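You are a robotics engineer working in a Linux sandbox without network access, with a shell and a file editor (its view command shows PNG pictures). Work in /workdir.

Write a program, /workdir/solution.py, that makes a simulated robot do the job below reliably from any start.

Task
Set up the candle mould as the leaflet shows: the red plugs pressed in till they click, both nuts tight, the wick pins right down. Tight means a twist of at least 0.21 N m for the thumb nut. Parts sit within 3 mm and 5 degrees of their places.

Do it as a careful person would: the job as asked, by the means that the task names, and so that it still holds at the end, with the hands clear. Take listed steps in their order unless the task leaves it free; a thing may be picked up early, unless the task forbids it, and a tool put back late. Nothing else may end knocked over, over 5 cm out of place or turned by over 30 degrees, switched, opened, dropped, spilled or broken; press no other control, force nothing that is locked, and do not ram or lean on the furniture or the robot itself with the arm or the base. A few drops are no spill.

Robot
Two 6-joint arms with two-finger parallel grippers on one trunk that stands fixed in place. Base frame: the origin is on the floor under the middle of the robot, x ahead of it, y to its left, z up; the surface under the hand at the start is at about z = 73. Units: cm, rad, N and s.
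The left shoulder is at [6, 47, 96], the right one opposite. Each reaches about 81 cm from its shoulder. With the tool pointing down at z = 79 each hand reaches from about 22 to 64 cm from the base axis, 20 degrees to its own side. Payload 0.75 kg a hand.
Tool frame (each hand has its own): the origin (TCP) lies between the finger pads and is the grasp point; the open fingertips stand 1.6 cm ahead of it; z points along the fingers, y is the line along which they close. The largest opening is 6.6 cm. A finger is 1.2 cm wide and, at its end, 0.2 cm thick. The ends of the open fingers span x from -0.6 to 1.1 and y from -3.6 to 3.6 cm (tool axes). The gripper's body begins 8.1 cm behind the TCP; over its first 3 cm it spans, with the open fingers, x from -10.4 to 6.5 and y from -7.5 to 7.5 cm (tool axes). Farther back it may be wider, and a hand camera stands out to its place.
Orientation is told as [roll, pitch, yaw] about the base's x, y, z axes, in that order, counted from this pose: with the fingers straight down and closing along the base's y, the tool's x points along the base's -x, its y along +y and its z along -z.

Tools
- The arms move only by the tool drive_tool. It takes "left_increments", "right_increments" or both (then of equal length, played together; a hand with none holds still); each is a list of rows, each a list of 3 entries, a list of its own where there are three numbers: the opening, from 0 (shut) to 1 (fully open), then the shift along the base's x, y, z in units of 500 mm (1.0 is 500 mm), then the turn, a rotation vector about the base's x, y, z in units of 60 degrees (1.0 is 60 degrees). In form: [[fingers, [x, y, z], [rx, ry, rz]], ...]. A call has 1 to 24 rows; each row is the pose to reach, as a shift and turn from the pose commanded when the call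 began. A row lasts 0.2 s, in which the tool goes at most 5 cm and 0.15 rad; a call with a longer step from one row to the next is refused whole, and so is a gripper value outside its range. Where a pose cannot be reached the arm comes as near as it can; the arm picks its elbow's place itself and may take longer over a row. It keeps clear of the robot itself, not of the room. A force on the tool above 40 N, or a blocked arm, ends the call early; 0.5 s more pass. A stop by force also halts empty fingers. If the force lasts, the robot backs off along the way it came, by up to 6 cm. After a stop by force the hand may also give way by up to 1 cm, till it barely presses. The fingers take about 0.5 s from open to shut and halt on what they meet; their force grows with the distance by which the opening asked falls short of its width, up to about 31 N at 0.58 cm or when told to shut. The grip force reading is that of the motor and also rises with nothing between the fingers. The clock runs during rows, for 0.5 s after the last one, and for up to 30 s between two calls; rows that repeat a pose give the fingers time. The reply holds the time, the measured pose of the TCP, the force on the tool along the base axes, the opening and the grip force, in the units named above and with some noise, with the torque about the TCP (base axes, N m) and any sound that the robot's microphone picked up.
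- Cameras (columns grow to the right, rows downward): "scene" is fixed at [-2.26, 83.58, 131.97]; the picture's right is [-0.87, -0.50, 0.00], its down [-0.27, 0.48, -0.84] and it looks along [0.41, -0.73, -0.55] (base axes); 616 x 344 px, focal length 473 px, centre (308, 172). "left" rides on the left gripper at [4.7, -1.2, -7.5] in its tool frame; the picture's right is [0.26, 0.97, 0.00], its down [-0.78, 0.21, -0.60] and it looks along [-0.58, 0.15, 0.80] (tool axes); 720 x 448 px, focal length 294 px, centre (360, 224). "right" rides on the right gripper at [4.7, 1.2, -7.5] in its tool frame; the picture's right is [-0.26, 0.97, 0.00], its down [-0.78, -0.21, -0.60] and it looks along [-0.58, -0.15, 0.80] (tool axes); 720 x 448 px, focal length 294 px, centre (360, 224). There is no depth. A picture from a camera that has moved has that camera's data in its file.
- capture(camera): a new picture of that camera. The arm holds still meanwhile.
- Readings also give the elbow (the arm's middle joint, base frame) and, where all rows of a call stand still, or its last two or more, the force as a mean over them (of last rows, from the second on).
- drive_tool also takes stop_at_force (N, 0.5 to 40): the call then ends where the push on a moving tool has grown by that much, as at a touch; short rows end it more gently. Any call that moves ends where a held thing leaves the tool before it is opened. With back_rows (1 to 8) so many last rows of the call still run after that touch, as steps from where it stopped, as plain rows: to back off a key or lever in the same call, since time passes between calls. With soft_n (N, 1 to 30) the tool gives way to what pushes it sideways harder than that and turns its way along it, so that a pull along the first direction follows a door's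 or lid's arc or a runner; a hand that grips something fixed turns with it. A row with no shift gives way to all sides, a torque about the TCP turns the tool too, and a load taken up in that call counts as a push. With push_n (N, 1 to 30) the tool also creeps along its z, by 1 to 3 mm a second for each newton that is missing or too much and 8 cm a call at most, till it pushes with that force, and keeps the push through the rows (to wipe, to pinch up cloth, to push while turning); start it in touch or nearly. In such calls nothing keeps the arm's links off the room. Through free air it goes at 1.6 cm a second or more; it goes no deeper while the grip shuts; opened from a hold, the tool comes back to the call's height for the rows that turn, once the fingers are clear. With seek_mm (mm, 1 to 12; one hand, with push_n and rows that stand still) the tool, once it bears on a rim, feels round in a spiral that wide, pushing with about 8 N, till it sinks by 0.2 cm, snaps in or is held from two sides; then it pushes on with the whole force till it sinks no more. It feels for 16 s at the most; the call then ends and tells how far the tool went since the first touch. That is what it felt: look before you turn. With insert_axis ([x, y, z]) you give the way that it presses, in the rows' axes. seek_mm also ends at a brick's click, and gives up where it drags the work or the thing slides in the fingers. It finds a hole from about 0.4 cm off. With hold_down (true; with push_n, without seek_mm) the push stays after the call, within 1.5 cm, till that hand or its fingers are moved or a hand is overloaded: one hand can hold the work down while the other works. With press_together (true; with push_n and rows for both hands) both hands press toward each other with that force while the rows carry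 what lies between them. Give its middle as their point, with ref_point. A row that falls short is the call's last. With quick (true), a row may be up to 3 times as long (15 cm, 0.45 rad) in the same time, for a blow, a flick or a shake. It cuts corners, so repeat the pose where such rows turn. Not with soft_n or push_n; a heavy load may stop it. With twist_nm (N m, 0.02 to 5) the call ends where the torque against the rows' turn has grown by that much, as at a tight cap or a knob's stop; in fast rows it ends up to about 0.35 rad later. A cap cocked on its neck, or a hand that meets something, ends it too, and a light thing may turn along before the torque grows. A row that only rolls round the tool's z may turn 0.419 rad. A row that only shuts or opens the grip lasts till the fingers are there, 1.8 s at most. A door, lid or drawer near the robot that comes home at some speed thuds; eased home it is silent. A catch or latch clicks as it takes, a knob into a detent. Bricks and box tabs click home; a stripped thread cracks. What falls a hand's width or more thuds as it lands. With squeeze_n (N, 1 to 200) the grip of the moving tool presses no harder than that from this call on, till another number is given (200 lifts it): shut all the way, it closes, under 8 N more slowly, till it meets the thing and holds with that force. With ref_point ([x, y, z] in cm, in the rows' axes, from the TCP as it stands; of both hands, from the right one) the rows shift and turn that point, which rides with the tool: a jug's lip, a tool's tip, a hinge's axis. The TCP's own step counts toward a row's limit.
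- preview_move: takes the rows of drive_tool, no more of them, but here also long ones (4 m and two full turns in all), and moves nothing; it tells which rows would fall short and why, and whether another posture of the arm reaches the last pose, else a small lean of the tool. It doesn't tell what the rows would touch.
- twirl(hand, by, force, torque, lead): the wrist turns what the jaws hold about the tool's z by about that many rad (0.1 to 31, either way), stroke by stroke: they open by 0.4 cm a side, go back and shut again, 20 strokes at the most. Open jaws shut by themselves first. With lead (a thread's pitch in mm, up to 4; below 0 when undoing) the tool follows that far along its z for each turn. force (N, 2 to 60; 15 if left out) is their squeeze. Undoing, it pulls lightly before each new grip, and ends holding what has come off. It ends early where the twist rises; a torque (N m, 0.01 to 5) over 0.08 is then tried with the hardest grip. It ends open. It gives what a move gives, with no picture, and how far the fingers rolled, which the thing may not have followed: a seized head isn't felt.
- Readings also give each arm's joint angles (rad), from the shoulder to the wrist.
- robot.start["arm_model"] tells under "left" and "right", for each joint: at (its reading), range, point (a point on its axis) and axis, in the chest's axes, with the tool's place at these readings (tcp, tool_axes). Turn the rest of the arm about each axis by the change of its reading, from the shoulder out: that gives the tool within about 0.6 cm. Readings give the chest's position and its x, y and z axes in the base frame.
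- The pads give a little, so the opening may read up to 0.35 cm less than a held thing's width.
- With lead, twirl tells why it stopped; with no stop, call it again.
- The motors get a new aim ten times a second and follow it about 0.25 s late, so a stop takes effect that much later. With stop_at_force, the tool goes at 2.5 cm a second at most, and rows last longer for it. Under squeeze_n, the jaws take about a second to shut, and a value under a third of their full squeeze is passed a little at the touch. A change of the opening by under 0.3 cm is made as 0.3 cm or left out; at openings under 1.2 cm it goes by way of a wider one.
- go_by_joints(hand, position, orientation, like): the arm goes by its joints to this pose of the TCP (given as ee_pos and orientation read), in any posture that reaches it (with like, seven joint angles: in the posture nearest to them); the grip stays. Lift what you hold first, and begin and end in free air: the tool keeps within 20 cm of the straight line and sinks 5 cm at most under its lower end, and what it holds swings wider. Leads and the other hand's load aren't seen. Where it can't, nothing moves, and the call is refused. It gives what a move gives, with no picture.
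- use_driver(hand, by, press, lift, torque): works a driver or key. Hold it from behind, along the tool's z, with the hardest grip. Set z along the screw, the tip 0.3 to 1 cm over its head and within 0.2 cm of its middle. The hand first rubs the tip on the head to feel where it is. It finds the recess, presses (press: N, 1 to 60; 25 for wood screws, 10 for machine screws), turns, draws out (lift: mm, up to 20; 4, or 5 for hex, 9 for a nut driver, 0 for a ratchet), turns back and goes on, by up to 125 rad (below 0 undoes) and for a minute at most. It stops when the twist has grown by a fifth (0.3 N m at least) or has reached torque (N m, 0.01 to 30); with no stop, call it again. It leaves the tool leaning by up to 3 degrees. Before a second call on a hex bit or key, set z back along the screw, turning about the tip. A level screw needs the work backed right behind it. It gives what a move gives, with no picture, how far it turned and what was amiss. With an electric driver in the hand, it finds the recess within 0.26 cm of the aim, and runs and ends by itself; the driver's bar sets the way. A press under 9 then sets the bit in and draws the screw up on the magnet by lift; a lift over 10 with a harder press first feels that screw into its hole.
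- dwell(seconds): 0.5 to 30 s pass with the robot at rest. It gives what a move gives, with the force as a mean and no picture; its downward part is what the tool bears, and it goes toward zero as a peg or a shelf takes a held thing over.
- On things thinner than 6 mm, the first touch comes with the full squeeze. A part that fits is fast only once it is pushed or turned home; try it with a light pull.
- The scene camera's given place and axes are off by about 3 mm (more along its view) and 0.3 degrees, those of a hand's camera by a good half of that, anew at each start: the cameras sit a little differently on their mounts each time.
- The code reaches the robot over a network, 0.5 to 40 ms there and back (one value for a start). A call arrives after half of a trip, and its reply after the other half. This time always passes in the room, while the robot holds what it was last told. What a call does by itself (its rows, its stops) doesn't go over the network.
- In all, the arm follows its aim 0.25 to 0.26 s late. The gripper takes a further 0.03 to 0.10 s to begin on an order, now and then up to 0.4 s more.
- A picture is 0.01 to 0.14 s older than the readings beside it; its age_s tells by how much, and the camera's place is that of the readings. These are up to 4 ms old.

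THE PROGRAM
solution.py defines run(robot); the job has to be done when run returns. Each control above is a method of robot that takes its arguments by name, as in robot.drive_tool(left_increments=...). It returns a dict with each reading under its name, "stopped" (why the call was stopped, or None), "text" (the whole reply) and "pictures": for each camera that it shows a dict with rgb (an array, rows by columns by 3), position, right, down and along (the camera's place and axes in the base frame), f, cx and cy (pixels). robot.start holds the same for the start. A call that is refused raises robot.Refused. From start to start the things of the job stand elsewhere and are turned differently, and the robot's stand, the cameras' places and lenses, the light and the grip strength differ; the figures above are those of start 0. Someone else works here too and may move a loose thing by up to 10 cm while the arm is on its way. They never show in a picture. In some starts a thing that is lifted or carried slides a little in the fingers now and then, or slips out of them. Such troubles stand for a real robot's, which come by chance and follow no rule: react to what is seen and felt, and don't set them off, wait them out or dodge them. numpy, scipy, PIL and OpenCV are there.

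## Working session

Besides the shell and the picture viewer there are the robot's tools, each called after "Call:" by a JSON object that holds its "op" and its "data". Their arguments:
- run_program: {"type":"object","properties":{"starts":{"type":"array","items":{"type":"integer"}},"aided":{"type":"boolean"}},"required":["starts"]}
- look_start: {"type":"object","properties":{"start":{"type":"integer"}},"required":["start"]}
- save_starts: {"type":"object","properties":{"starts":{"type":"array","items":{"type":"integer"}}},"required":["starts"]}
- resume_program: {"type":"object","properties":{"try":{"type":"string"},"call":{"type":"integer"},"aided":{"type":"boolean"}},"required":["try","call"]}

Start 0 reads:
time_s: 0.0
left_ee_pos: [41.44, 23.3, 100.89]
left_orientation: [0.012, 0.019, -0.002]
left_contact_force: [0.2, -1.0, -1.2]
left_ft_torque: [0.0, 0.0, 0.03]
left_grip_width: 6.59
left_finger_force: 0.1
left_joint angles: [0.588, 0.251, 0.0, 1.412, 0.002, 1.503, 0.586]
left_elbow: [17.0, 39.71, 123.6]
right_ee_pos: [34.81, -68.9, 99.8]
right_orientation: [0.016, 0.021, -0.003]
right_contact_force: [0.6, 0.1, -0.3]
right_ft_torque: [-0.01, 0.0, 0.02]
right_grip_width: 6.59
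right_finger_force: 0.1
right_joint angles: [-0.649, 0.045, 0.0, 1.724, 0.0, 1.4, -0.648]
right_elbow: [11.81, -51.4, 125.69]
chest position: [-0.01, -0.01, 96.0]
chest axes: [[1.0, 0.0, 0.0], [0.0, 1.0, 0.0], [0.0, 0.0, 1.0]]
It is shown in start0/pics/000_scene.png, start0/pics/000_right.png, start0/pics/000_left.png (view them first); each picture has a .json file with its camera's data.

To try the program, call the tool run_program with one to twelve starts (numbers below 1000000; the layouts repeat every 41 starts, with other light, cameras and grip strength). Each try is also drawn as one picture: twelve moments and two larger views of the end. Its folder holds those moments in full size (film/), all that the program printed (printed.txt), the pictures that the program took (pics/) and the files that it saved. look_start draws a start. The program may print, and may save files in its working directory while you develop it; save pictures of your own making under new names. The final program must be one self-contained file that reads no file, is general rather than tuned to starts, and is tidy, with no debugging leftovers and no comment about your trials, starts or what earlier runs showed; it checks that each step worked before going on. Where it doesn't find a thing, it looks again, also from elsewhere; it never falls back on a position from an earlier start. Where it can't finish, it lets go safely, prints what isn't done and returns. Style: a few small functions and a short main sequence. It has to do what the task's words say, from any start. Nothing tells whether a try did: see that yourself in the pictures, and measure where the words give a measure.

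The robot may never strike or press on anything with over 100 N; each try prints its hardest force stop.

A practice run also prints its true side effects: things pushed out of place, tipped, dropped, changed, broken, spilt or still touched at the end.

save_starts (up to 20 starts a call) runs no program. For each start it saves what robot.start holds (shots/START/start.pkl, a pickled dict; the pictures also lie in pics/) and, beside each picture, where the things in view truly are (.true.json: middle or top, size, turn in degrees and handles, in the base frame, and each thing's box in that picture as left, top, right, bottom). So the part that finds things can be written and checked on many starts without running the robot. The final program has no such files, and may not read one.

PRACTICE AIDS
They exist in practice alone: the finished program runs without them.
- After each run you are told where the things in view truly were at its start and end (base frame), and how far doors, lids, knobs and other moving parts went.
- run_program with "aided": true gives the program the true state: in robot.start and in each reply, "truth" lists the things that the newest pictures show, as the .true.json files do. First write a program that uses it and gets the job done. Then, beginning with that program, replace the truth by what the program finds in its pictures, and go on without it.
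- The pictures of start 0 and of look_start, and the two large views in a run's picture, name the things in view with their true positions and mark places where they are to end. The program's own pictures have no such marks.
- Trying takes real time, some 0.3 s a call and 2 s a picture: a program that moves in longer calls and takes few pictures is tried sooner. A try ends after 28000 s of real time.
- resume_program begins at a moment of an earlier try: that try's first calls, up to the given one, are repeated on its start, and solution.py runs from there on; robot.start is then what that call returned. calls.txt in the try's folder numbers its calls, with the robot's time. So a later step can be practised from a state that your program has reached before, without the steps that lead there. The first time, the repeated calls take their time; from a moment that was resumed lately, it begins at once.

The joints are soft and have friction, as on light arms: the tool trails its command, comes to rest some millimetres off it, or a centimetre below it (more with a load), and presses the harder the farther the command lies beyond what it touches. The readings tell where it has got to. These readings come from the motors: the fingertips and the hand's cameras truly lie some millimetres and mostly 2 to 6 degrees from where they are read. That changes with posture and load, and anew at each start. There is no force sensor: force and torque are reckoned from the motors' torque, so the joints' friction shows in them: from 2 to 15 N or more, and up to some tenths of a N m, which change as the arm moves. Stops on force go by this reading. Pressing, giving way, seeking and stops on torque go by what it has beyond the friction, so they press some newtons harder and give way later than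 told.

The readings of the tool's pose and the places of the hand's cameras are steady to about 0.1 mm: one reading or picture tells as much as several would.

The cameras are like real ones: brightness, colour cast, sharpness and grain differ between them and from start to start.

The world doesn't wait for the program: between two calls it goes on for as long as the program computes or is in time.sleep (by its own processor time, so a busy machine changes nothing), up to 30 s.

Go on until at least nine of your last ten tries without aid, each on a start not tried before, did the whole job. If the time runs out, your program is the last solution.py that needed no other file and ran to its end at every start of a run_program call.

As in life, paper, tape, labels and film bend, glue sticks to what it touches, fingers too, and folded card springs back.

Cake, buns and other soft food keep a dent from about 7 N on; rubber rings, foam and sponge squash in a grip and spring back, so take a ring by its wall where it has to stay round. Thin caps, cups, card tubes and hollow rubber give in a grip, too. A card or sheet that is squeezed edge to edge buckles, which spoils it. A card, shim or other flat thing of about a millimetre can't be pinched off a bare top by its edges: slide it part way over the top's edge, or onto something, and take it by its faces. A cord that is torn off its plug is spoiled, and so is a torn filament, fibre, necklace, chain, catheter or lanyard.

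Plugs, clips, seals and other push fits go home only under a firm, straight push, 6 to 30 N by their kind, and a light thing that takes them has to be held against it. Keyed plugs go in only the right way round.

```bash
cd /workdir; ls -laR . | head -50; for f in start0/pics/*.json; do echo $f; cat $f; echo; done; nproc; free -g; python3 -c "import cv2, scipy, numpy; print(cv2.__version__, scipy.__version__, numpy.__version__)"; pip list 2>/dev/null
```

```text
.:
total 16
drwxr-xr-x  4 agent agent 4096 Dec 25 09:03 .
drwxr-xr-x 22 root  root  4096 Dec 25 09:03 ..
drwxr-xr-x  2 agent agent 4096 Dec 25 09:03 pics
drwxr-xr-x  3 agent agent 4096 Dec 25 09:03 start0

./pics:
total 8
drwxr-xr-x 2 agent agent 4096 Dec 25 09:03 .
drwxr-xr-x 4 agent agent 4096 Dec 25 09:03 ..

./start0:
total 12
drwxr-xr-x 3 agent agent 4096 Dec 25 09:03 .
drwxr-xr-x 4 agent agent 4096 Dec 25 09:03 ..
drwxr-xr-x 2 agent agent 4096 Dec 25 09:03 pics

./start0/pics:
total 1272
drwxr-xr-x 2 agent agent   4096 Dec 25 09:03 .
drwxr-xr-x 3 agent agent   4096 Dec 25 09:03 ..
-rw-r--r-- 1 agent agent    196 Jan  1  1970 000_left.json
-rw-r--r-- 1 agent agent 444939 Jan  1  1970 000_left.png
-rw-r--r-- 1 agent agent    197 Jan  1  1970 000_right.json
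-rw-r--r-- 1 agent agent 475256 Jan  1  1970 000_right.png
-rw-r--r-- 1 agent agent    197 Jan  1  1970 000_scene.json
-rw-r--r-- 1 agent agent 355373 Jan  1  1970 000_scene.png
start0/pics/000_left.json
{"position": [36.92, 22.01, 108.39], "right": [-0.2544, 0.9669, 0.0147], "down": [0.7875, 0.1983, 0.5835], "along": [0.5613, 0.1601, -0.8119], "f": 293.7, "cx": 360.0, "cy": 224.0, "age_s": 0.018}
start0/pics/000_right.json
{"position": [30.37, -67.86, 107.49], "right": [0.2592, 0.9658, 0.009], "down": [0.7879, -0.2168, 0.5764], "along": [0.5586, -0.1423, -0.8171], "f": 293.7, "cx": 360.0, "cy": 224.0, "age_s": 0.033}
start0/pics/000_scene.json
{"position": [-2.26, 83.58, 131.97], "right": [-0.8686, -0.4955, 0.0], "down": [-0.2723, 0.4773, -0.8355], "along": [0.4139, -0.7257, -0.5495], "f": 472.6, "cx": 308.0, "cy": 172.0, "age_s": 0.047}
2
               total        used        free      shared  buff/cache   available
Mem:               3           0           3           0           0           3
Swap:              0           0           0
4.12.0 1.16.1 2.3.5
```

View /workdir/start0/pics/000_scene.png

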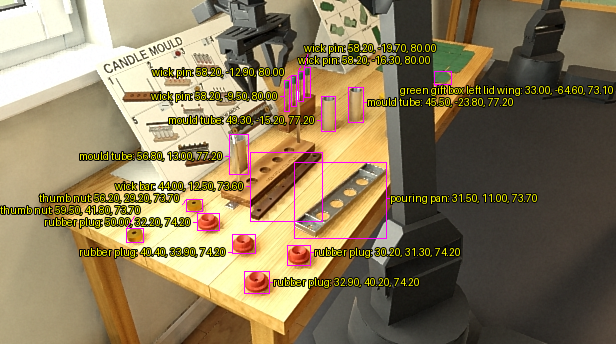

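View /workdir/start0/pics/000_right.png

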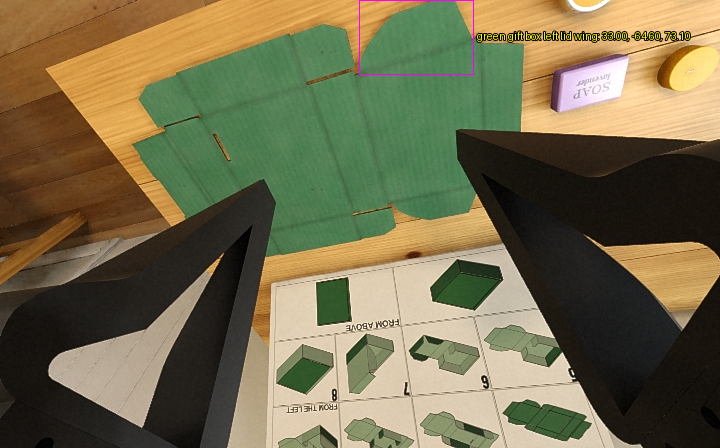

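View /workdir/start0/pics/000_left.png

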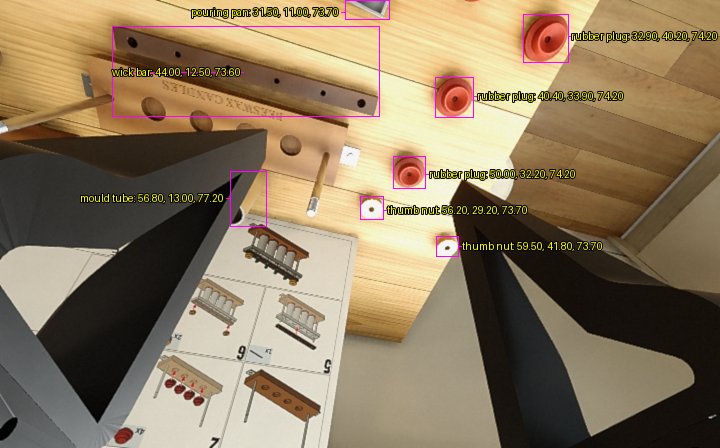

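Call:
{"op": "save_starts", "data": {"starts": [0,1,2,3,4,5,6,7,8,9,10,11,12,13,14,15,16,17,18,19]}}

```text
shots/0: start.pkl, pics/000_scene.true.json, pics/000_right.true.json, pics/000_left.true.json
shots/1: start.pkl, pics/000_scene.true.json, pics/000_right.true.json, pics/000_left.true.json
shots/2: start.pkl, pics/000_scene.true.json, pics/000_right.true.json, pics/000_left.true.json
shots/3: start.pkl, pics/000_scene.true.json, pics/000_right.true.json, pics/000_left.true.json
shots/4: start.pkl, pics/000_scene.true.json, pics/000_right.true.json, pics/000_left.true.json
shots/5: start.pkl, pics/000_scene.true.json, pics/000_right.true.json, pics/000_left.true.json
shots/6: start.pkl, pics/000_scene.true.json, pics/000_right.true.json, pics/000_left.true.json
shots/7: start.pkl, pics/000_scene.true.json, pics/000_right.true.json, pics/000_left.true.json
shots/8: start.pkl, pics/000_scene.true.json, pics/000_right.true.json, pics/000_left.true.json
shots/9: start.pkl, pics/000_scene.true.json, pics/000_right.true.json, pics/000_left.true.json
shots/10: start.pkl, pics/000_scene.true.json, pics/000_right.true.json, pics/000_left.true.json
shots/11: start.pkl, pics/000_scene.true.json, pics/000_right.true.json, pics/000_left.true.json
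shots/12: start.pkl, pics/000_scene.true.json, pics/000_right.true.json, pics/000_left.true.json
shots/13: start.pkl, pics/000_scene.true.json, pics/000_right.true.json, pics/000_left.true.json
shots/14: start.pkl, pics/000_scene.true.json, pics/000_right.true.json, pics/000_left.true.json
shots/15: start.pkl, pics/000_scene.true.json, pics/000_right.true.json, pics/000_left.true.json
shots/16: start.pkl, pics/000_scene.true.json, pics/000_right.true.json, pics/000_left.true.json
shots/17: start.pkl, pics/000_scene.true.json, pics/000_right.true.json, pics/000_left.true.json
shots/18: start.pkl, pics/000_scene.true.json, pics/000_right.true.json, pics/000_left.true.json
shots/19: start.pkl, pics/000_scene.true.json, pics/000_right.true.json, pics/000_left.true.json
```

Call:
{"op": "look_start", "data": {"start": 1}}

```text
time_s: 0.0
left_ee_pos: [35.0, 4.37, 100.67]
left_orientation: [0.021, 0.014, -0.007]
left_contact_force: [-0.2, -0.2, 0.1]
left_ft_torque: [-0.04, -0.02, -0.01]
left_grip_width: 6.61
left_finger_force: 0.1
left_joint angles: [0.974, 0.62, 0.0, 0.829, 0.0, 1.719, 0.967]
left_elbow: [18.5, 28.61, 117.0]
right_ee_pos: [37.27, -36.29, 108.0]
right_orientation: [-0.005, 0.015, 0.002]
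right_contact_force: [0.3, 0.6, -0.2]
right_ft_torque: [0.0, -0.02, 0.01]
right_grip_width: 6.61
right_finger_force: 0.0
right_joint angles: [0.33, -0.084, 0.0, 1.6, 0.002, 1.641, 0.326]
right_elbow: [9.3, -45.88, 126.4]
chest position: [-0.01, 0.0, 96.01]
chest axes: [[1.0, 0.0, 0.0], [0.0, 1.0, 0.0], [0.0, 0.0, 1.0]]
pictures: runs/002_start1/pics/000_scene.png, runs/002_start1/pics/000_right.png, runs/002_start1/pics/000_left.png
```

```bash
cd /workdir; ls -R shots/0 runs; cat shots/0/pics/*.true.json; python3 -c "
import pickle
s=pickle.load(open('shots/0/start.pkl','rb'))
for k,v in s.items():
    if k=='pictures':
        for c,p in v.items(): print(c,{a:(b if a!='rgb' else b.shape) for a,b in p.items()})
    else: print(k,v)
"
```

```text
runs:
002_start1

runs/002_start1:
pics

runs/002_start1/pics:
000_left.json
000_left.png
000_right.json
000_right.png
000_scene.json
000_scene.png

shots/0:
pics
start.pkl

shots/0/pics:
000_left.json
000_left.png
000_left.true.json
000_right.json
000_right.png
000_right.true.json
000_scene.json
000_scene.png
000_scene.true.json
{"time_s": 0.0, "things": [{"name": "pouring pan", "centre": [31.5, 11.0, 73.7], "size": [27.0, 5.2, 1.4], "yaw": -97.0, "tilt": 0, "foot_top_z": [73.0, 74.4], "box": [345, 0, 389, 19]}, {"name": "wick bar", "centre": [44.0, 12.5, 73.6], "size": [27.0, 2.0, 1.2], "yaw": 92.0, "tilt": 0, "foot_top_z": [73.0, 74.2], "box": [112, 26, 379, 116]}, {"name": "mould tube", "centre": [45.5, -23.8, 77.2], "size": [3.5, 3.5, 8.5], "yaw": 6.0, "tilt": 0, "foot_top_z": [73.0, 81.5]}, {"name": "wick pin", "centre": [58.2, -9.5, 80.0], "size": [1.4, 1.4, 13.0], "yaw": -90.0, "tilt": 1, "foot_top_z": [73.5, 86.5]}, {"name": "mould tube", "centre": [49.3, -15.2, 77.2], "size": [3.5, 3.5, 8.5], "yaw": 97.0, "tilt": 0,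 "foot_top_z": [73.0, 81.5]}, {"name": "wick pin", "centre": [58.2, -12.9, 80.0], "size": [1.4, 1.4, 13.0], "yaw": -90.0, "tilt": 1, "foot_top_z": [73.5, 86.5]}, {"name": "wick pin", "centre": [58.2, -16.3, 80.0], "size": [1.4, 1.4, 13.0], "yaw": -90.0, "tilt": 1, "foot_top_z": [73.5, 86.5]}, {"name": "mould tube", "centre": [56.8, 13.0, 77.2], "size": [3.5, 3.5, 8.5], "yaw": -106.0, "tilt": 0, "foot_top_z": [73.0, 81.5], "box": [230, 171, 266, 226]}, {"name": "wick pin", "centre": [58.2, -19.7, 80.0], "size": [1.4, 1.4, 13.0], "yaw": -90.0, "tilt": 1, "foot_top_z": [73.5, 86.5]}, {"name": "rubber plug", "centre": [32.9, 40.2, 74.2], "size": [4.0, 4.0, 2.4], "yaw": -1.0, "tilt": 0, "foot_top_z": [73.0, 75.4], "box": [523, 14, 568, 62]}, {"name": "rubber plug", "centre": [30.2, 31.3, 74.2], "size": [4.0, 4.0, 2.4], "yaw": -100.0, "tilt": 0, "foot_top_z": [73.0, 75.4]}, {"name": "rubber plug", "centre": [50.0, 32.2, 74.2], "size": [4.0, 4.0, 2.4], "yaw": 154.0, "tilt": 0, "foot_top_z": [73.0, 75.4], "box": [393, 156, 425, 188]}, {"name": "rubber plug", "centre": [40.4, 33.9, 74.2], "size": [4.0, 4.0, 2.4], "yaw": -95.0, "tilt": 0, "foot_top_z": [73.0, 75.4], "box": [435, 77, 473, 117]}, {"name": "thumb nut", "centre": [59.5, 41.8, 73.7], "size": [3.0, 3.0, 1.5], "yaw": -148.0, "tilt": 0, "foot_top_z": [73.0, 74.5], "box": [436, 236, 458, 256]}, {"name": "thumb nut", "centre": [56.2, 29.2, 73.7], "size": [3.0, 3.0, 1.5], "yaw": -164.0, "tilt": 0, "foot_top_z": [73.0, 74.5], "box": [360, 196, 383, 219]}, {"name": "green gift box left lid wing", "centre": [33.0, -64.6, 73.1], "handles": [[31.5, -63.5, 73.1]], "moves": "turns", "axis": [0.0, 1.0, 0.0], "pivot": [34.8, -64.9, 73.1], "now": 0.0, "shut_open": [90.0, 0.0]}]}{"time_s": 0.0, "things": [{"name": "pouring pan", "centre":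 [31.5, 11.0, 73.7], "size": [27.0, 5.2, 1.4], "yaw": -97.0, "tilt": 0, "foot_top_z": [73.0, 74.4]}, {"name": "wick bar", "centre": [44.0, 12.5, 73.6], "size": [27.0, 2.0, 1.2], "yaw": 92.0, "tilt": 0, "foot_top_z": [73.0, 74.2]}, {"name": "mould tube", "centre": [45.5, -23.8, 77.2], "size": [3.5, 3.5, 8.5], "yaw": 6.0, "tilt": 0, "foot_top_z": [73.0, 81.5]}, {"name": "wick pin", "centre": [58.2, -9.5, 80.0], "size": [1.4, 1.4, 13.0], "yaw": -90.0, "tilt": 1, "foot_top_z": [73.5, 86.5]}, {"name": "mould tube", "centre": [49.3, -15.2, 77.2], "size": [3.5, 3.5, 8.5], "yaw": 97.0, "tilt": 0, "foot_top_z": [73.0, 81.5]}, {"name": "wick pin", "centre": [58.2, -12.9, 80.0], "size": [1.4, 1.4, 13.0], "yaw": -90.0, "tilt": 1, "foot_top_z": [73.5, 86.5]}, {"name": "wick pin", "centre": [58.2, -16.3, 80.0], "size": [1.4, 1.4, 13.0], "yaw": -90.0, "tilt": 1, "foot_top_z": [73.5, 86.5]}, {"name": "mould tube", "centre": [56.8, 13.0, 77.2], "size": [3.5, 3.5, 8.5], "yaw": -106.0, "tilt": 0, "foot_top_z": [73.0, 81.5]}, {"name": "wick pin", "centre": [58.2, -19.7, 80.0], "size": [1.4, 1.4, 13.0], "yaw": -90.0, "tilt": 1, "foot_top_z": [73.5, 86.5]}, {"name": "rubber plug", "centre": [32.9, 40.2, 74.2], "size": [4.0, 4.0, 2.4], "yaw": -1.0, "tilt": 0, "foot_top_z": [73.0, 75.4]}, {"name": "rubber plug", "centre": [30.2, 31.3, 74.2], "size": [4.0, 4.0, 2.4], "yaw": -100.0, "tilt": 0, "foot_top_z": [73.0, 75.4]}, {"name": "rubber plug", "centre": [50.0, 32.2, 74.2], "size": [4.0, 4.0, 2.4], "yaw": 154.0, "tilt": 0, "foot_top_z": [73.0, 75.4]}, {"name": "rubber plug", "centre": [40.4, 33.9, 74.2], "size": [4.0, 4.0, 2.4], "yaw": -95.0, "tilt": 0, "foot_top_z": [73.0, 75.4]}, {"name": "thumb nut", "centre": [59.5, 41.8, 73.7], "size": [3.0, 3.0, 1.5], "yaw": -148.0, "tilt": 0, "foot_top_z":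 [73.0, 74.5]}, {"name": "thumb nut", "centre": [56.2, 29.2, 73.7], "size": [3.0, 3.0, 1.5], "yaw": -164.0, "tilt": 0, "foot_top_z": [73.0, 74.5]}, {"name": "green gift box left lid wing", "centre": [33.0, -64.6, 73.1], "handles": [[31.5, -63.5, 73.1]], "moves": "turns", "axis": [0.0, 1.0, 0.0], "pivot": [34.8, -64.9, 73.1], "now": 0.0, "shut_open": [90.0, 0.0], "box": [359, 0, 473, 74]}]}{"time_s": 0.0, "things": [{"name": "pouring pan", "centre": [31.5, 11.0, 73.7], "size": [27.0, 5.2, 1.4], "yaw": -97.0, "tilt": 0, "foot_top_z": [73.0, 74.4], "box": [294, 162, 386, 238]}, {"name": "wick bar", "centre": [44.0, 12.5, 73.6], "size": [27.0, 2.0, 1.2], "yaw": 92.0, "tilt": 0, "foot_top_z": [73.0, 74.2], "box": [250, 152, 322, 221]}, {"name": "mould tube", "centre": [45.5, -23.8, 77.2], "size": [3.5, 3.5, 8.5], "yaw": 6.0, "tilt": 0, "foot_top_z": [73.0, 81.5], "box": [348, 87, 363, 122]}, {"name": "wick pin", "centre": [58.2, -9.5, 80.0], "size": [1.4, 1.4, 13.0], "yaw": -90.0, "tilt": 1, "foot_top_z": [73.5, 86.5], "box": [284, 80, 289, 111]}, {"name": "mould tube", "centre": [49.3, -15.2, 77.2], "size": [3.5, 3.5, 8.5], "yaw": 97.0, "tilt": 0, "foot_top_z": [73.0, 81.5], "box": [321, 96, 335, 131]}, {"name": "wick pin", "centre": [58.2, -12.9, 80.0], "size": [1.4, 1.4, 13.0], "yaw": -90.0, "tilt": 1, "foot_top_z": [73.5, 86.5], "box": [291, 75, 296, 106]}, {"name": "wick pin", "centre": [58.2, -16.3, 80.0], "size": [1.4, 1.4, 13.0], "yaw": -90.0, "tilt": 1, "foot_top_z": [73.5, 86.5], "box": [298, 71, 303, 101]}, {"name": "mould tube", "centre": [56.8, 13.0, 77.2], "size": [3.5, 3.5, 8.5], "yaw": -106.0, "tilt": 0, "foot_top_z": [73.0, 81.5], "box": [229, 134, 248, 174]}, {"name": "wick pin", "centre": [58.2, -19.7, 80.0], "size": [1.4, 1.4, 13.0], "yaw": -90.0, "tilt":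 1, "foot_top_z": [73.5, 86.5], "box": [304, 67, 310, 97]}, {"name": "rubber plug", "centre": [32.9, 40.2, 74.2], "size": [4.0, 4.0, 2.4], "yaw": -1.0, "tilt": 0, "foot_top_z": [73.0, 75.4], "box": [244, 271, 269, 293]}, {"name": "rubber plug", "centre": [30.2, 31.3, 74.2], "size": [4.0, 4.0, 2.4], "yaw": -100.0, "tilt": 0, "foot_top_z": [73.0, 75.4], "box": [287, 245, 310, 265]}, {"name": "rubber plug", "centre": [50.0, 32.2, 74.2], "size": [4.0, 4.0, 2.4], "yaw": 154.0, "tilt": 0, "foot_top_z": [73.0, 75.4], "box": [197, 213, 219, 230]}, {"name": "rubber plug", "centre": [40.4, 33.9, 74.2], "size": [4.0, 4.0, 2.4], "yaw": -95.0, "tilt": 0, "foot_top_z": [73.0, 75.4], "box": [232, 234, 255, 253]}, {"name": "thumb nut", "centre": [59.5, 41.8, 73.7], "size": [3.0, 3.0, 1.5], "yaw": -148.0, "tilt": 0, "foot_top_z": [73.0, 74.5], "box": [126, 228, 143, 242]}, {"name": "thumb nut", "centre": [56.2, 29.2, 73.7], "size": [3.0, 3.0, 1.5], "yaw": -164.0, "tilt": 0, "foot_top_z": [73.0, 74.5], "box": [186, 199, 202, 211]}, {"name": "green gift box left lid wing", "centre": [33.0, -64.6, 73.1], "handles": [[31.5, -63.5, 73.1]], "moves": "turns", "axis": [0.0, 1.0, 0.0], "pivot": [34.8, -64.9, 73.1], "now": 0.0, "shut_open": [90.0, 0.0], "box": [434, 71, 451, 84]}]}stopped None
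text time_s: 0.0
left_ee_pos: [41.44, 23.3, 100.89]
left_orientation: [0.012, 0.019, -0.002]
left_contact_force: [0.2, -1.0, -1.2]
left_ft_torque: [0.0, 0.0, 0.03]
left_grip_width: 6.59
left_finger_force: 0.1
left_joint angles: [0.588, 0.251, 0.0, 1.412, 0.002, 1.503, 0.586]
left_elbow: [17.0, 39.71, 123.6]
right_ee_pos: [34.81, -68.9, 99.8]
right_orientation: [0.016, 0.021, -0.003]
right_contact_force: [0.6, 0.1, -0.3]
right_ft_torque: [-0.01, 0.0, 0.02]
right_grip_width: 6.59
right_finger_force: 0.1
right_joint angles: [-0.649, 0.045, 0.0, 1.724, 0.0, 1.4, -0.648]
right_elbow: [11.81, -51.4, 125.69]
chest position: [-0.01, -0.01, 96.0]
chest axes: [[1.0, 0.0, 0.0], [0.0, 1.0, 0.0], [0.0, 0.0, 1.0]]
time_s 0.0
left_ee_pos [41.44, 23.3, 100.89]
left_orientation [0.012, 0.019, -0.002]
left_contact_force [0.2, -1.0, -1.2]
left_ft_torque [0.0, 0.0, 0.03]
left_grip_width 6.59
left_finger_force 0.1
left_joint angles [0.588, 0.251, 0.0, 1.412, 0.002, 1.503, 0.586]
left_elbow [17.0, 39.71, 123.6]
right_ee_pos [34.81, -68.9, 99.8]
right_orientation [0.016, 0.021, -0.003]
right_contact_force [0.6, 0.1, -0.3]
right_ft_torque [-0.01, 0.0, 0.02]
right_grip_width 6.59
right_finger_force 0.1
right_joint angles [-0.649, 0.045, 0.0, 1.724, 0.0, 1.4, -0.648]
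right_elbow [11.81, -51.4, 125.69]
chest position [-0.01, -0.01, 96.0]
chest axes [[1.0, 0.0, 0.0], [0.0, 1.0, 0.0], [0.0, 0.0, 1.0]]
scene {'position': array([ -2.26,  83.58, 131.97]), 'right': array([-0.8686, -0.4955,  0.    ]), 'down': array([-0.2723,  0.4773, -0.8355]), 'along': array([ 0.4139, -0.7257, -0.5495]), 'f': 472.6, 'cx': 308.0, 'cy': 172.0, 'age_s': 0.047, 'rgb': (344, 616, 3)}
right {'position': array([ 30.37, -67.86, 107.49]), 'right': array([0.2592, 0.9658, 0.009 ]), 'down': array([ 0.7879, -0.2168,  0.5764]), 'along': array([ 0.5586, -0.1423, -0.8171]), 'f': 293.7, 'cx': 360.0, 'cy': 224.0, 'age_s': 0.033, 'rgb': (448, 720, 3)}
left {'position': array([ 36.92,  22.01, 108.39]), 'right': array([-0.2544,  0.9669,  0.0147]), 'down': array([0.7875, 0.1983, 0.5835]), 'along': array([ 0.5613,  0.1601, -0.8119]), 'f': 293.7, 'cx': 360.0, 'cy': 224.0, 'age_s': 0.018, 'rgb': (448, 720, 3)}
arm_model {'left': {'at': [0.58853, 0.2508, 0.0, 1.4111, 0.00157, 1.50255, 0.58626], 'range': [[-3.05433, 3.05433], [-1.81514, 1.22173], [0.0, 0.0], [0.03491, 3.10669], [-3.05433, 3.05433], [-1.8326, 2.19911], [-3.05433, 3.05433]], 'point': [[6.0, 47.0, -4.81], [6.0, 47.0, 0.0], [6.0, 47.0, 0.0], [16.99, 39.66, 27.58], [33.56, 28.61, 25.76], [41.84, 23.08, 24.85], [41.63, 23.2, 14.38]], 'axis': [[0.0, 0.0, -1.0], [0.5552, 0.8317, 0.0], [0.0, 0.0, 0.0], [0.5552, 0.8317, 0.0], [-0.8283, 0.5529, 0.091], [0.5551, 0.8318, -0.0015], [0.0199, -0.0114, 0.9997]], 'slides': [False, False, False, False, False, False, False], 'tcp': [41.45, 23.31, 4.89], 'tool_axes': [[-0.9998, 0.0013, 0.0191], [0.0015, 0.9999, 0.0114], [-0.0191, 0.0114, -0.9998]]}, 'right': {'at': [-0.64944, 0.04555, 0.0, 1.72439, -0.00052, 1.3994, -0.64664], 'range': [[-3.05433, 3.05433], [-1.81514, 1.22173], [0.0, 0.0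], [0.03491, 3.10669], [-3.05433, 3.05433], [-1.8326, 2.19911], [-3.05433, 3.05433]], 'point': [[6.0, -47.0, -4.81], [6.0, -47.0, 0.0], [6.0, -47.0, 0.0], [11.82, -51.42, 29.7], [27.44, -63.28, 25.74], [35.25, -69.2, 23.77], [35.01, -69.03, 13.3]], 'axis': [[0.0, 0.0, 1.0], [0.6047, 0.7965, 0.0], [0.0, 0.0, 0.0], [0.6047, 0.7965, 0.0], [0.7808, -0.5927, -0.1977], [0.6046, 0.7965, -0.0005], [-0.0223, 0.0163, -0.9996]], 'slides': [False, False, False, False, False, False, False], 'tcp': [34.81, -68.88, 3.8], 'tool_axes': [[-0.9998, 0.0032, 0.0216], [0.0036, 0.9999, 0.0162], [-0.0215, 0.0163, -0.9996]]}}
```

View /workdir/runs/002_start1/pics/000_scene.png

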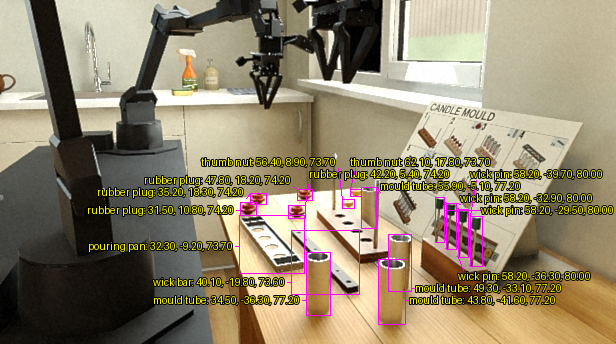

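View /workdir/runs/002_start1/pics/000_left.png

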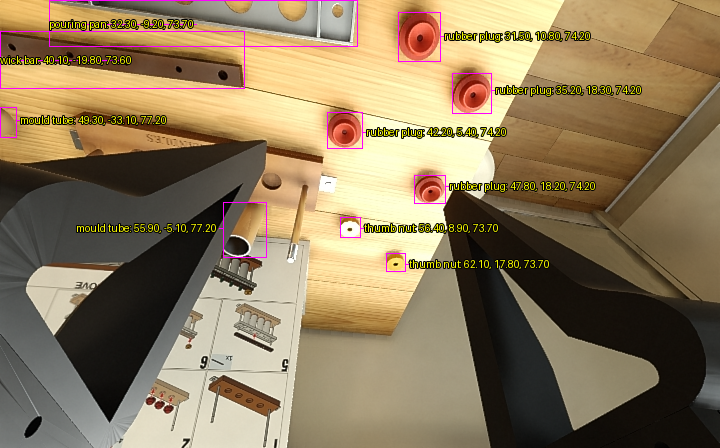

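Call:
{"op": "save_starts", "data": {"starts": [20,21,22,23,24,25,26,27,28,29,30,31,32,33,34,35,36,37,38,39]}}

```text
shots/20: start.pkl, pics/000_scene.true.json, pics/000_right.true.json, pics/000_left.true.json
shots/21: start.pkl, pics/000_scene.true.json, pics/000_right.true.json, pics/000_left.true.json
shots/22: start.pkl, pics/000_scene.true.json, pics/000_right.true.json, pics/000_left.true.json
shots/23: start.pkl, pics/000_scene.true.json, pics/000_right.true.json, pics/000_left.true.json
shots/24: start.pkl, pics/000_scene.true.json, pics/000_right.true.json, pics/000_left.true.json
shots/25: start.pkl, pics/000_scene.true.json, pics/000_right.true.json, pics/000_left.true.json
shots/26: start.pkl, pics/000_scene.true.json, pics/000_right.true.json, pics/000_left.true.json
shots/27: start.pkl, pics/000_scene.true.json, pics/000_right.true.json, pics/000_left.true.json
shots/28: start.pkl, pics/000_scene.true.json, pics/000_right.true.json, pics/000_left.true.json
shots/29: start.pkl, pics/000_scene.true.json, pics/000_right.true.json, pics/000_left.true.json
shots/30: start.pkl, pics/000_scene.true.json, pics/000_right.true.json, pics/000_left.true.json
shots/31: start.pkl, pics/000_scene.true.json, pics/000_right.true.json, pics/000_left.true.json
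shots/32: start.pkl, pics/000_scene.true.json, pics/000_right.true.json, pics/000_left.true.json
shots/33: start.pkl, pics/000_scene.true.json, pics/000_right.true.json, pics/000_left.true.json
shots/34: start.pkl, pics/000_scene.true.json, pics/000_right.true.json, pics/000_left.true.json
shots/35: start.pkl, pics/000_scene.true.json, pics/000_right.true.json, pics/000_left.true.json
shots/36: start.pkl, pics/000_scene.true.json, pics/000_right.true.json, pics/000_left.true.json
shots/37: start.pkl, pics/000_scene.true.json, pics/000_right.true.json, pics/000_left.true.json
shots/38: start.pkl, pics/000_scene.true.json, pics/000_right.true.json, pics/000_left.true.json
shots/39: start.pkl, pics/000_scene.true.json, pics/000_right.true.json, pics/000_left.true.json
```

```bash
cd /workdir; mkdir -p v; cat > mont.py <<'E'
import pickle,cv2,numpy as np,sys
def load(i): return pickle.load(open(f'shots/{i}/start.pkl','rb'))
for a in range(0,20,9):
    ims=[]
    for i in range(a,a+9):
        try: s=load(i)
        except: ims.append(np.zeros((344,616,3),np.uint8)); continue
        im=s['pictures']['scene']['rgb'][:,:,::-1].copy()
        im=cv2.resize(im,(616,344))
        cv2.putText(im,str(i),(5,25),0,0.9,(0,0,255),2)
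        ims.append(im)
    cv2.imwrite(f'v/scene{a}.png',np.vstack([np.hstack(ims[k:k+3]) for k in (0,3,6)]))
E
python3 mont.py
```

```text
(no output)
```

View /workdir/v/scene0.png

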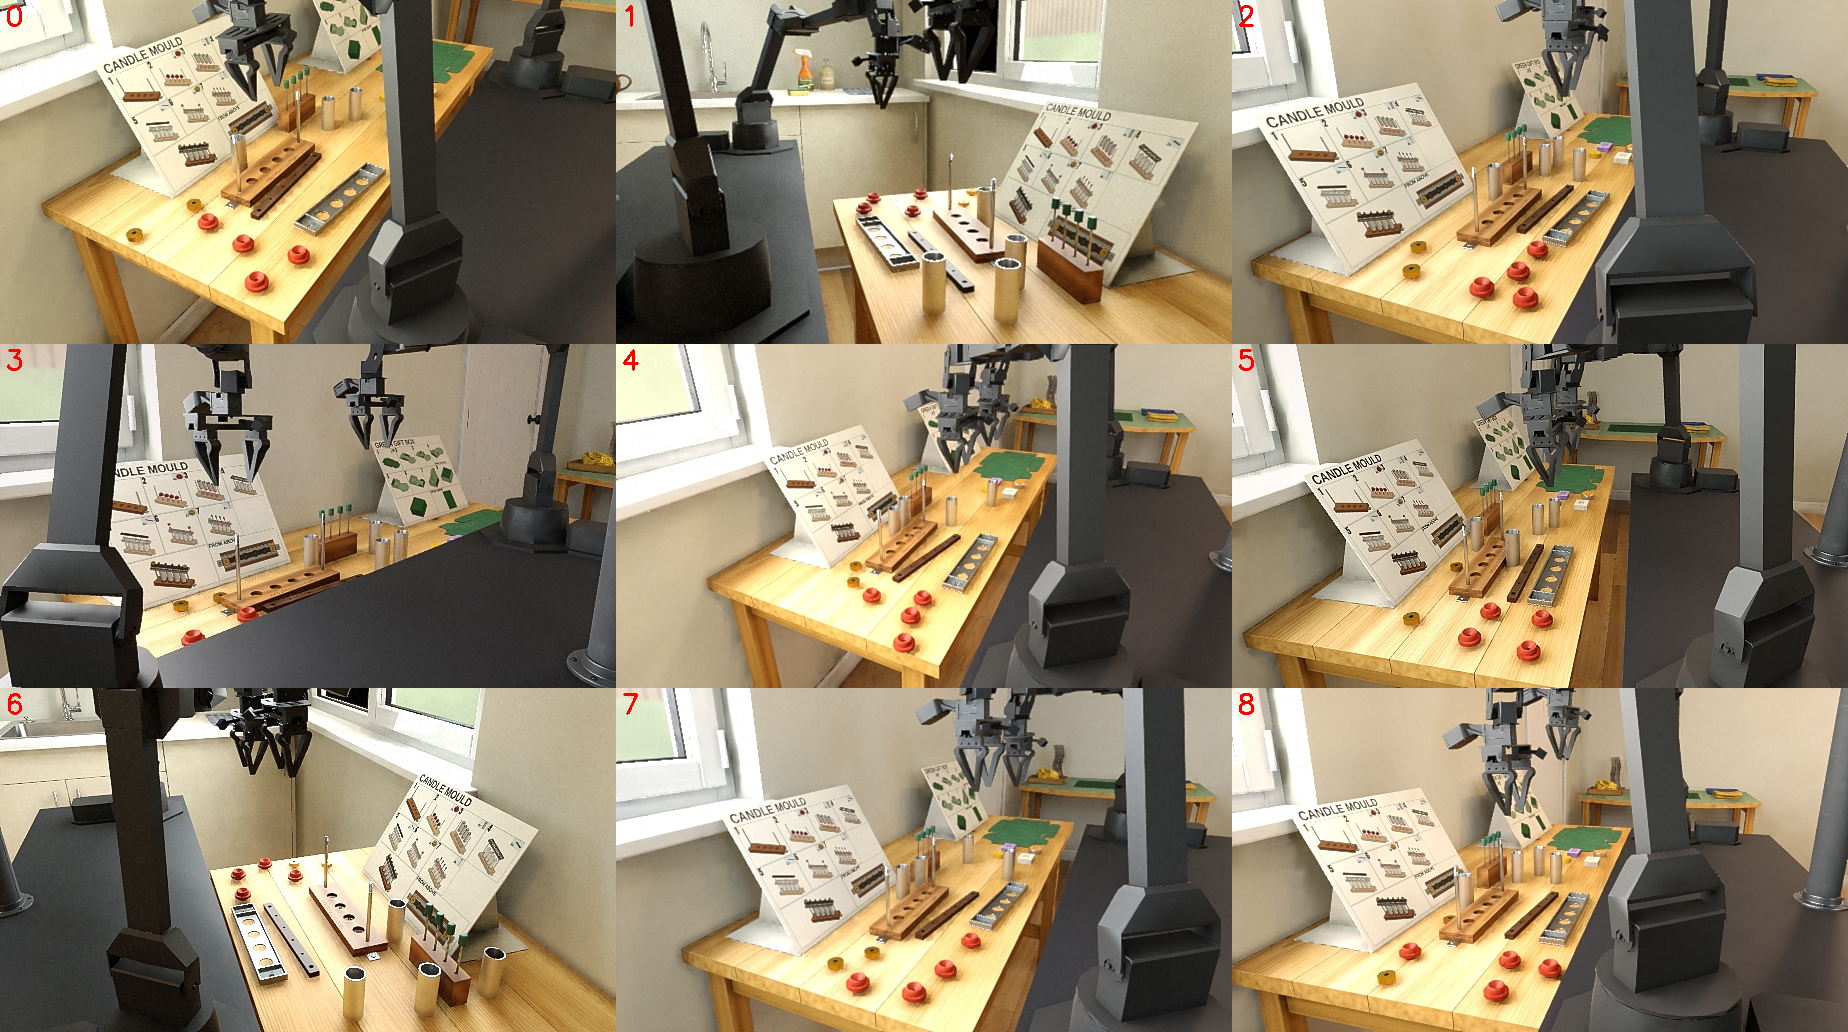

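Call:
{"op": "save_starts", "data": {"starts": [40,41,42]}}

```text
shots/40: start.pkl, pics/000_scene.true.json, pics/000_right.true.json, pics/000_left.true.json
shots/41: start.pkl, pics/000_scene.true.json, pics/000_right.true.json, pics/000_left.true.json
shots/42: start.pkl, pics/000_scene.true.json, pics/000_right.true.json, pics/000_left.true.json
```

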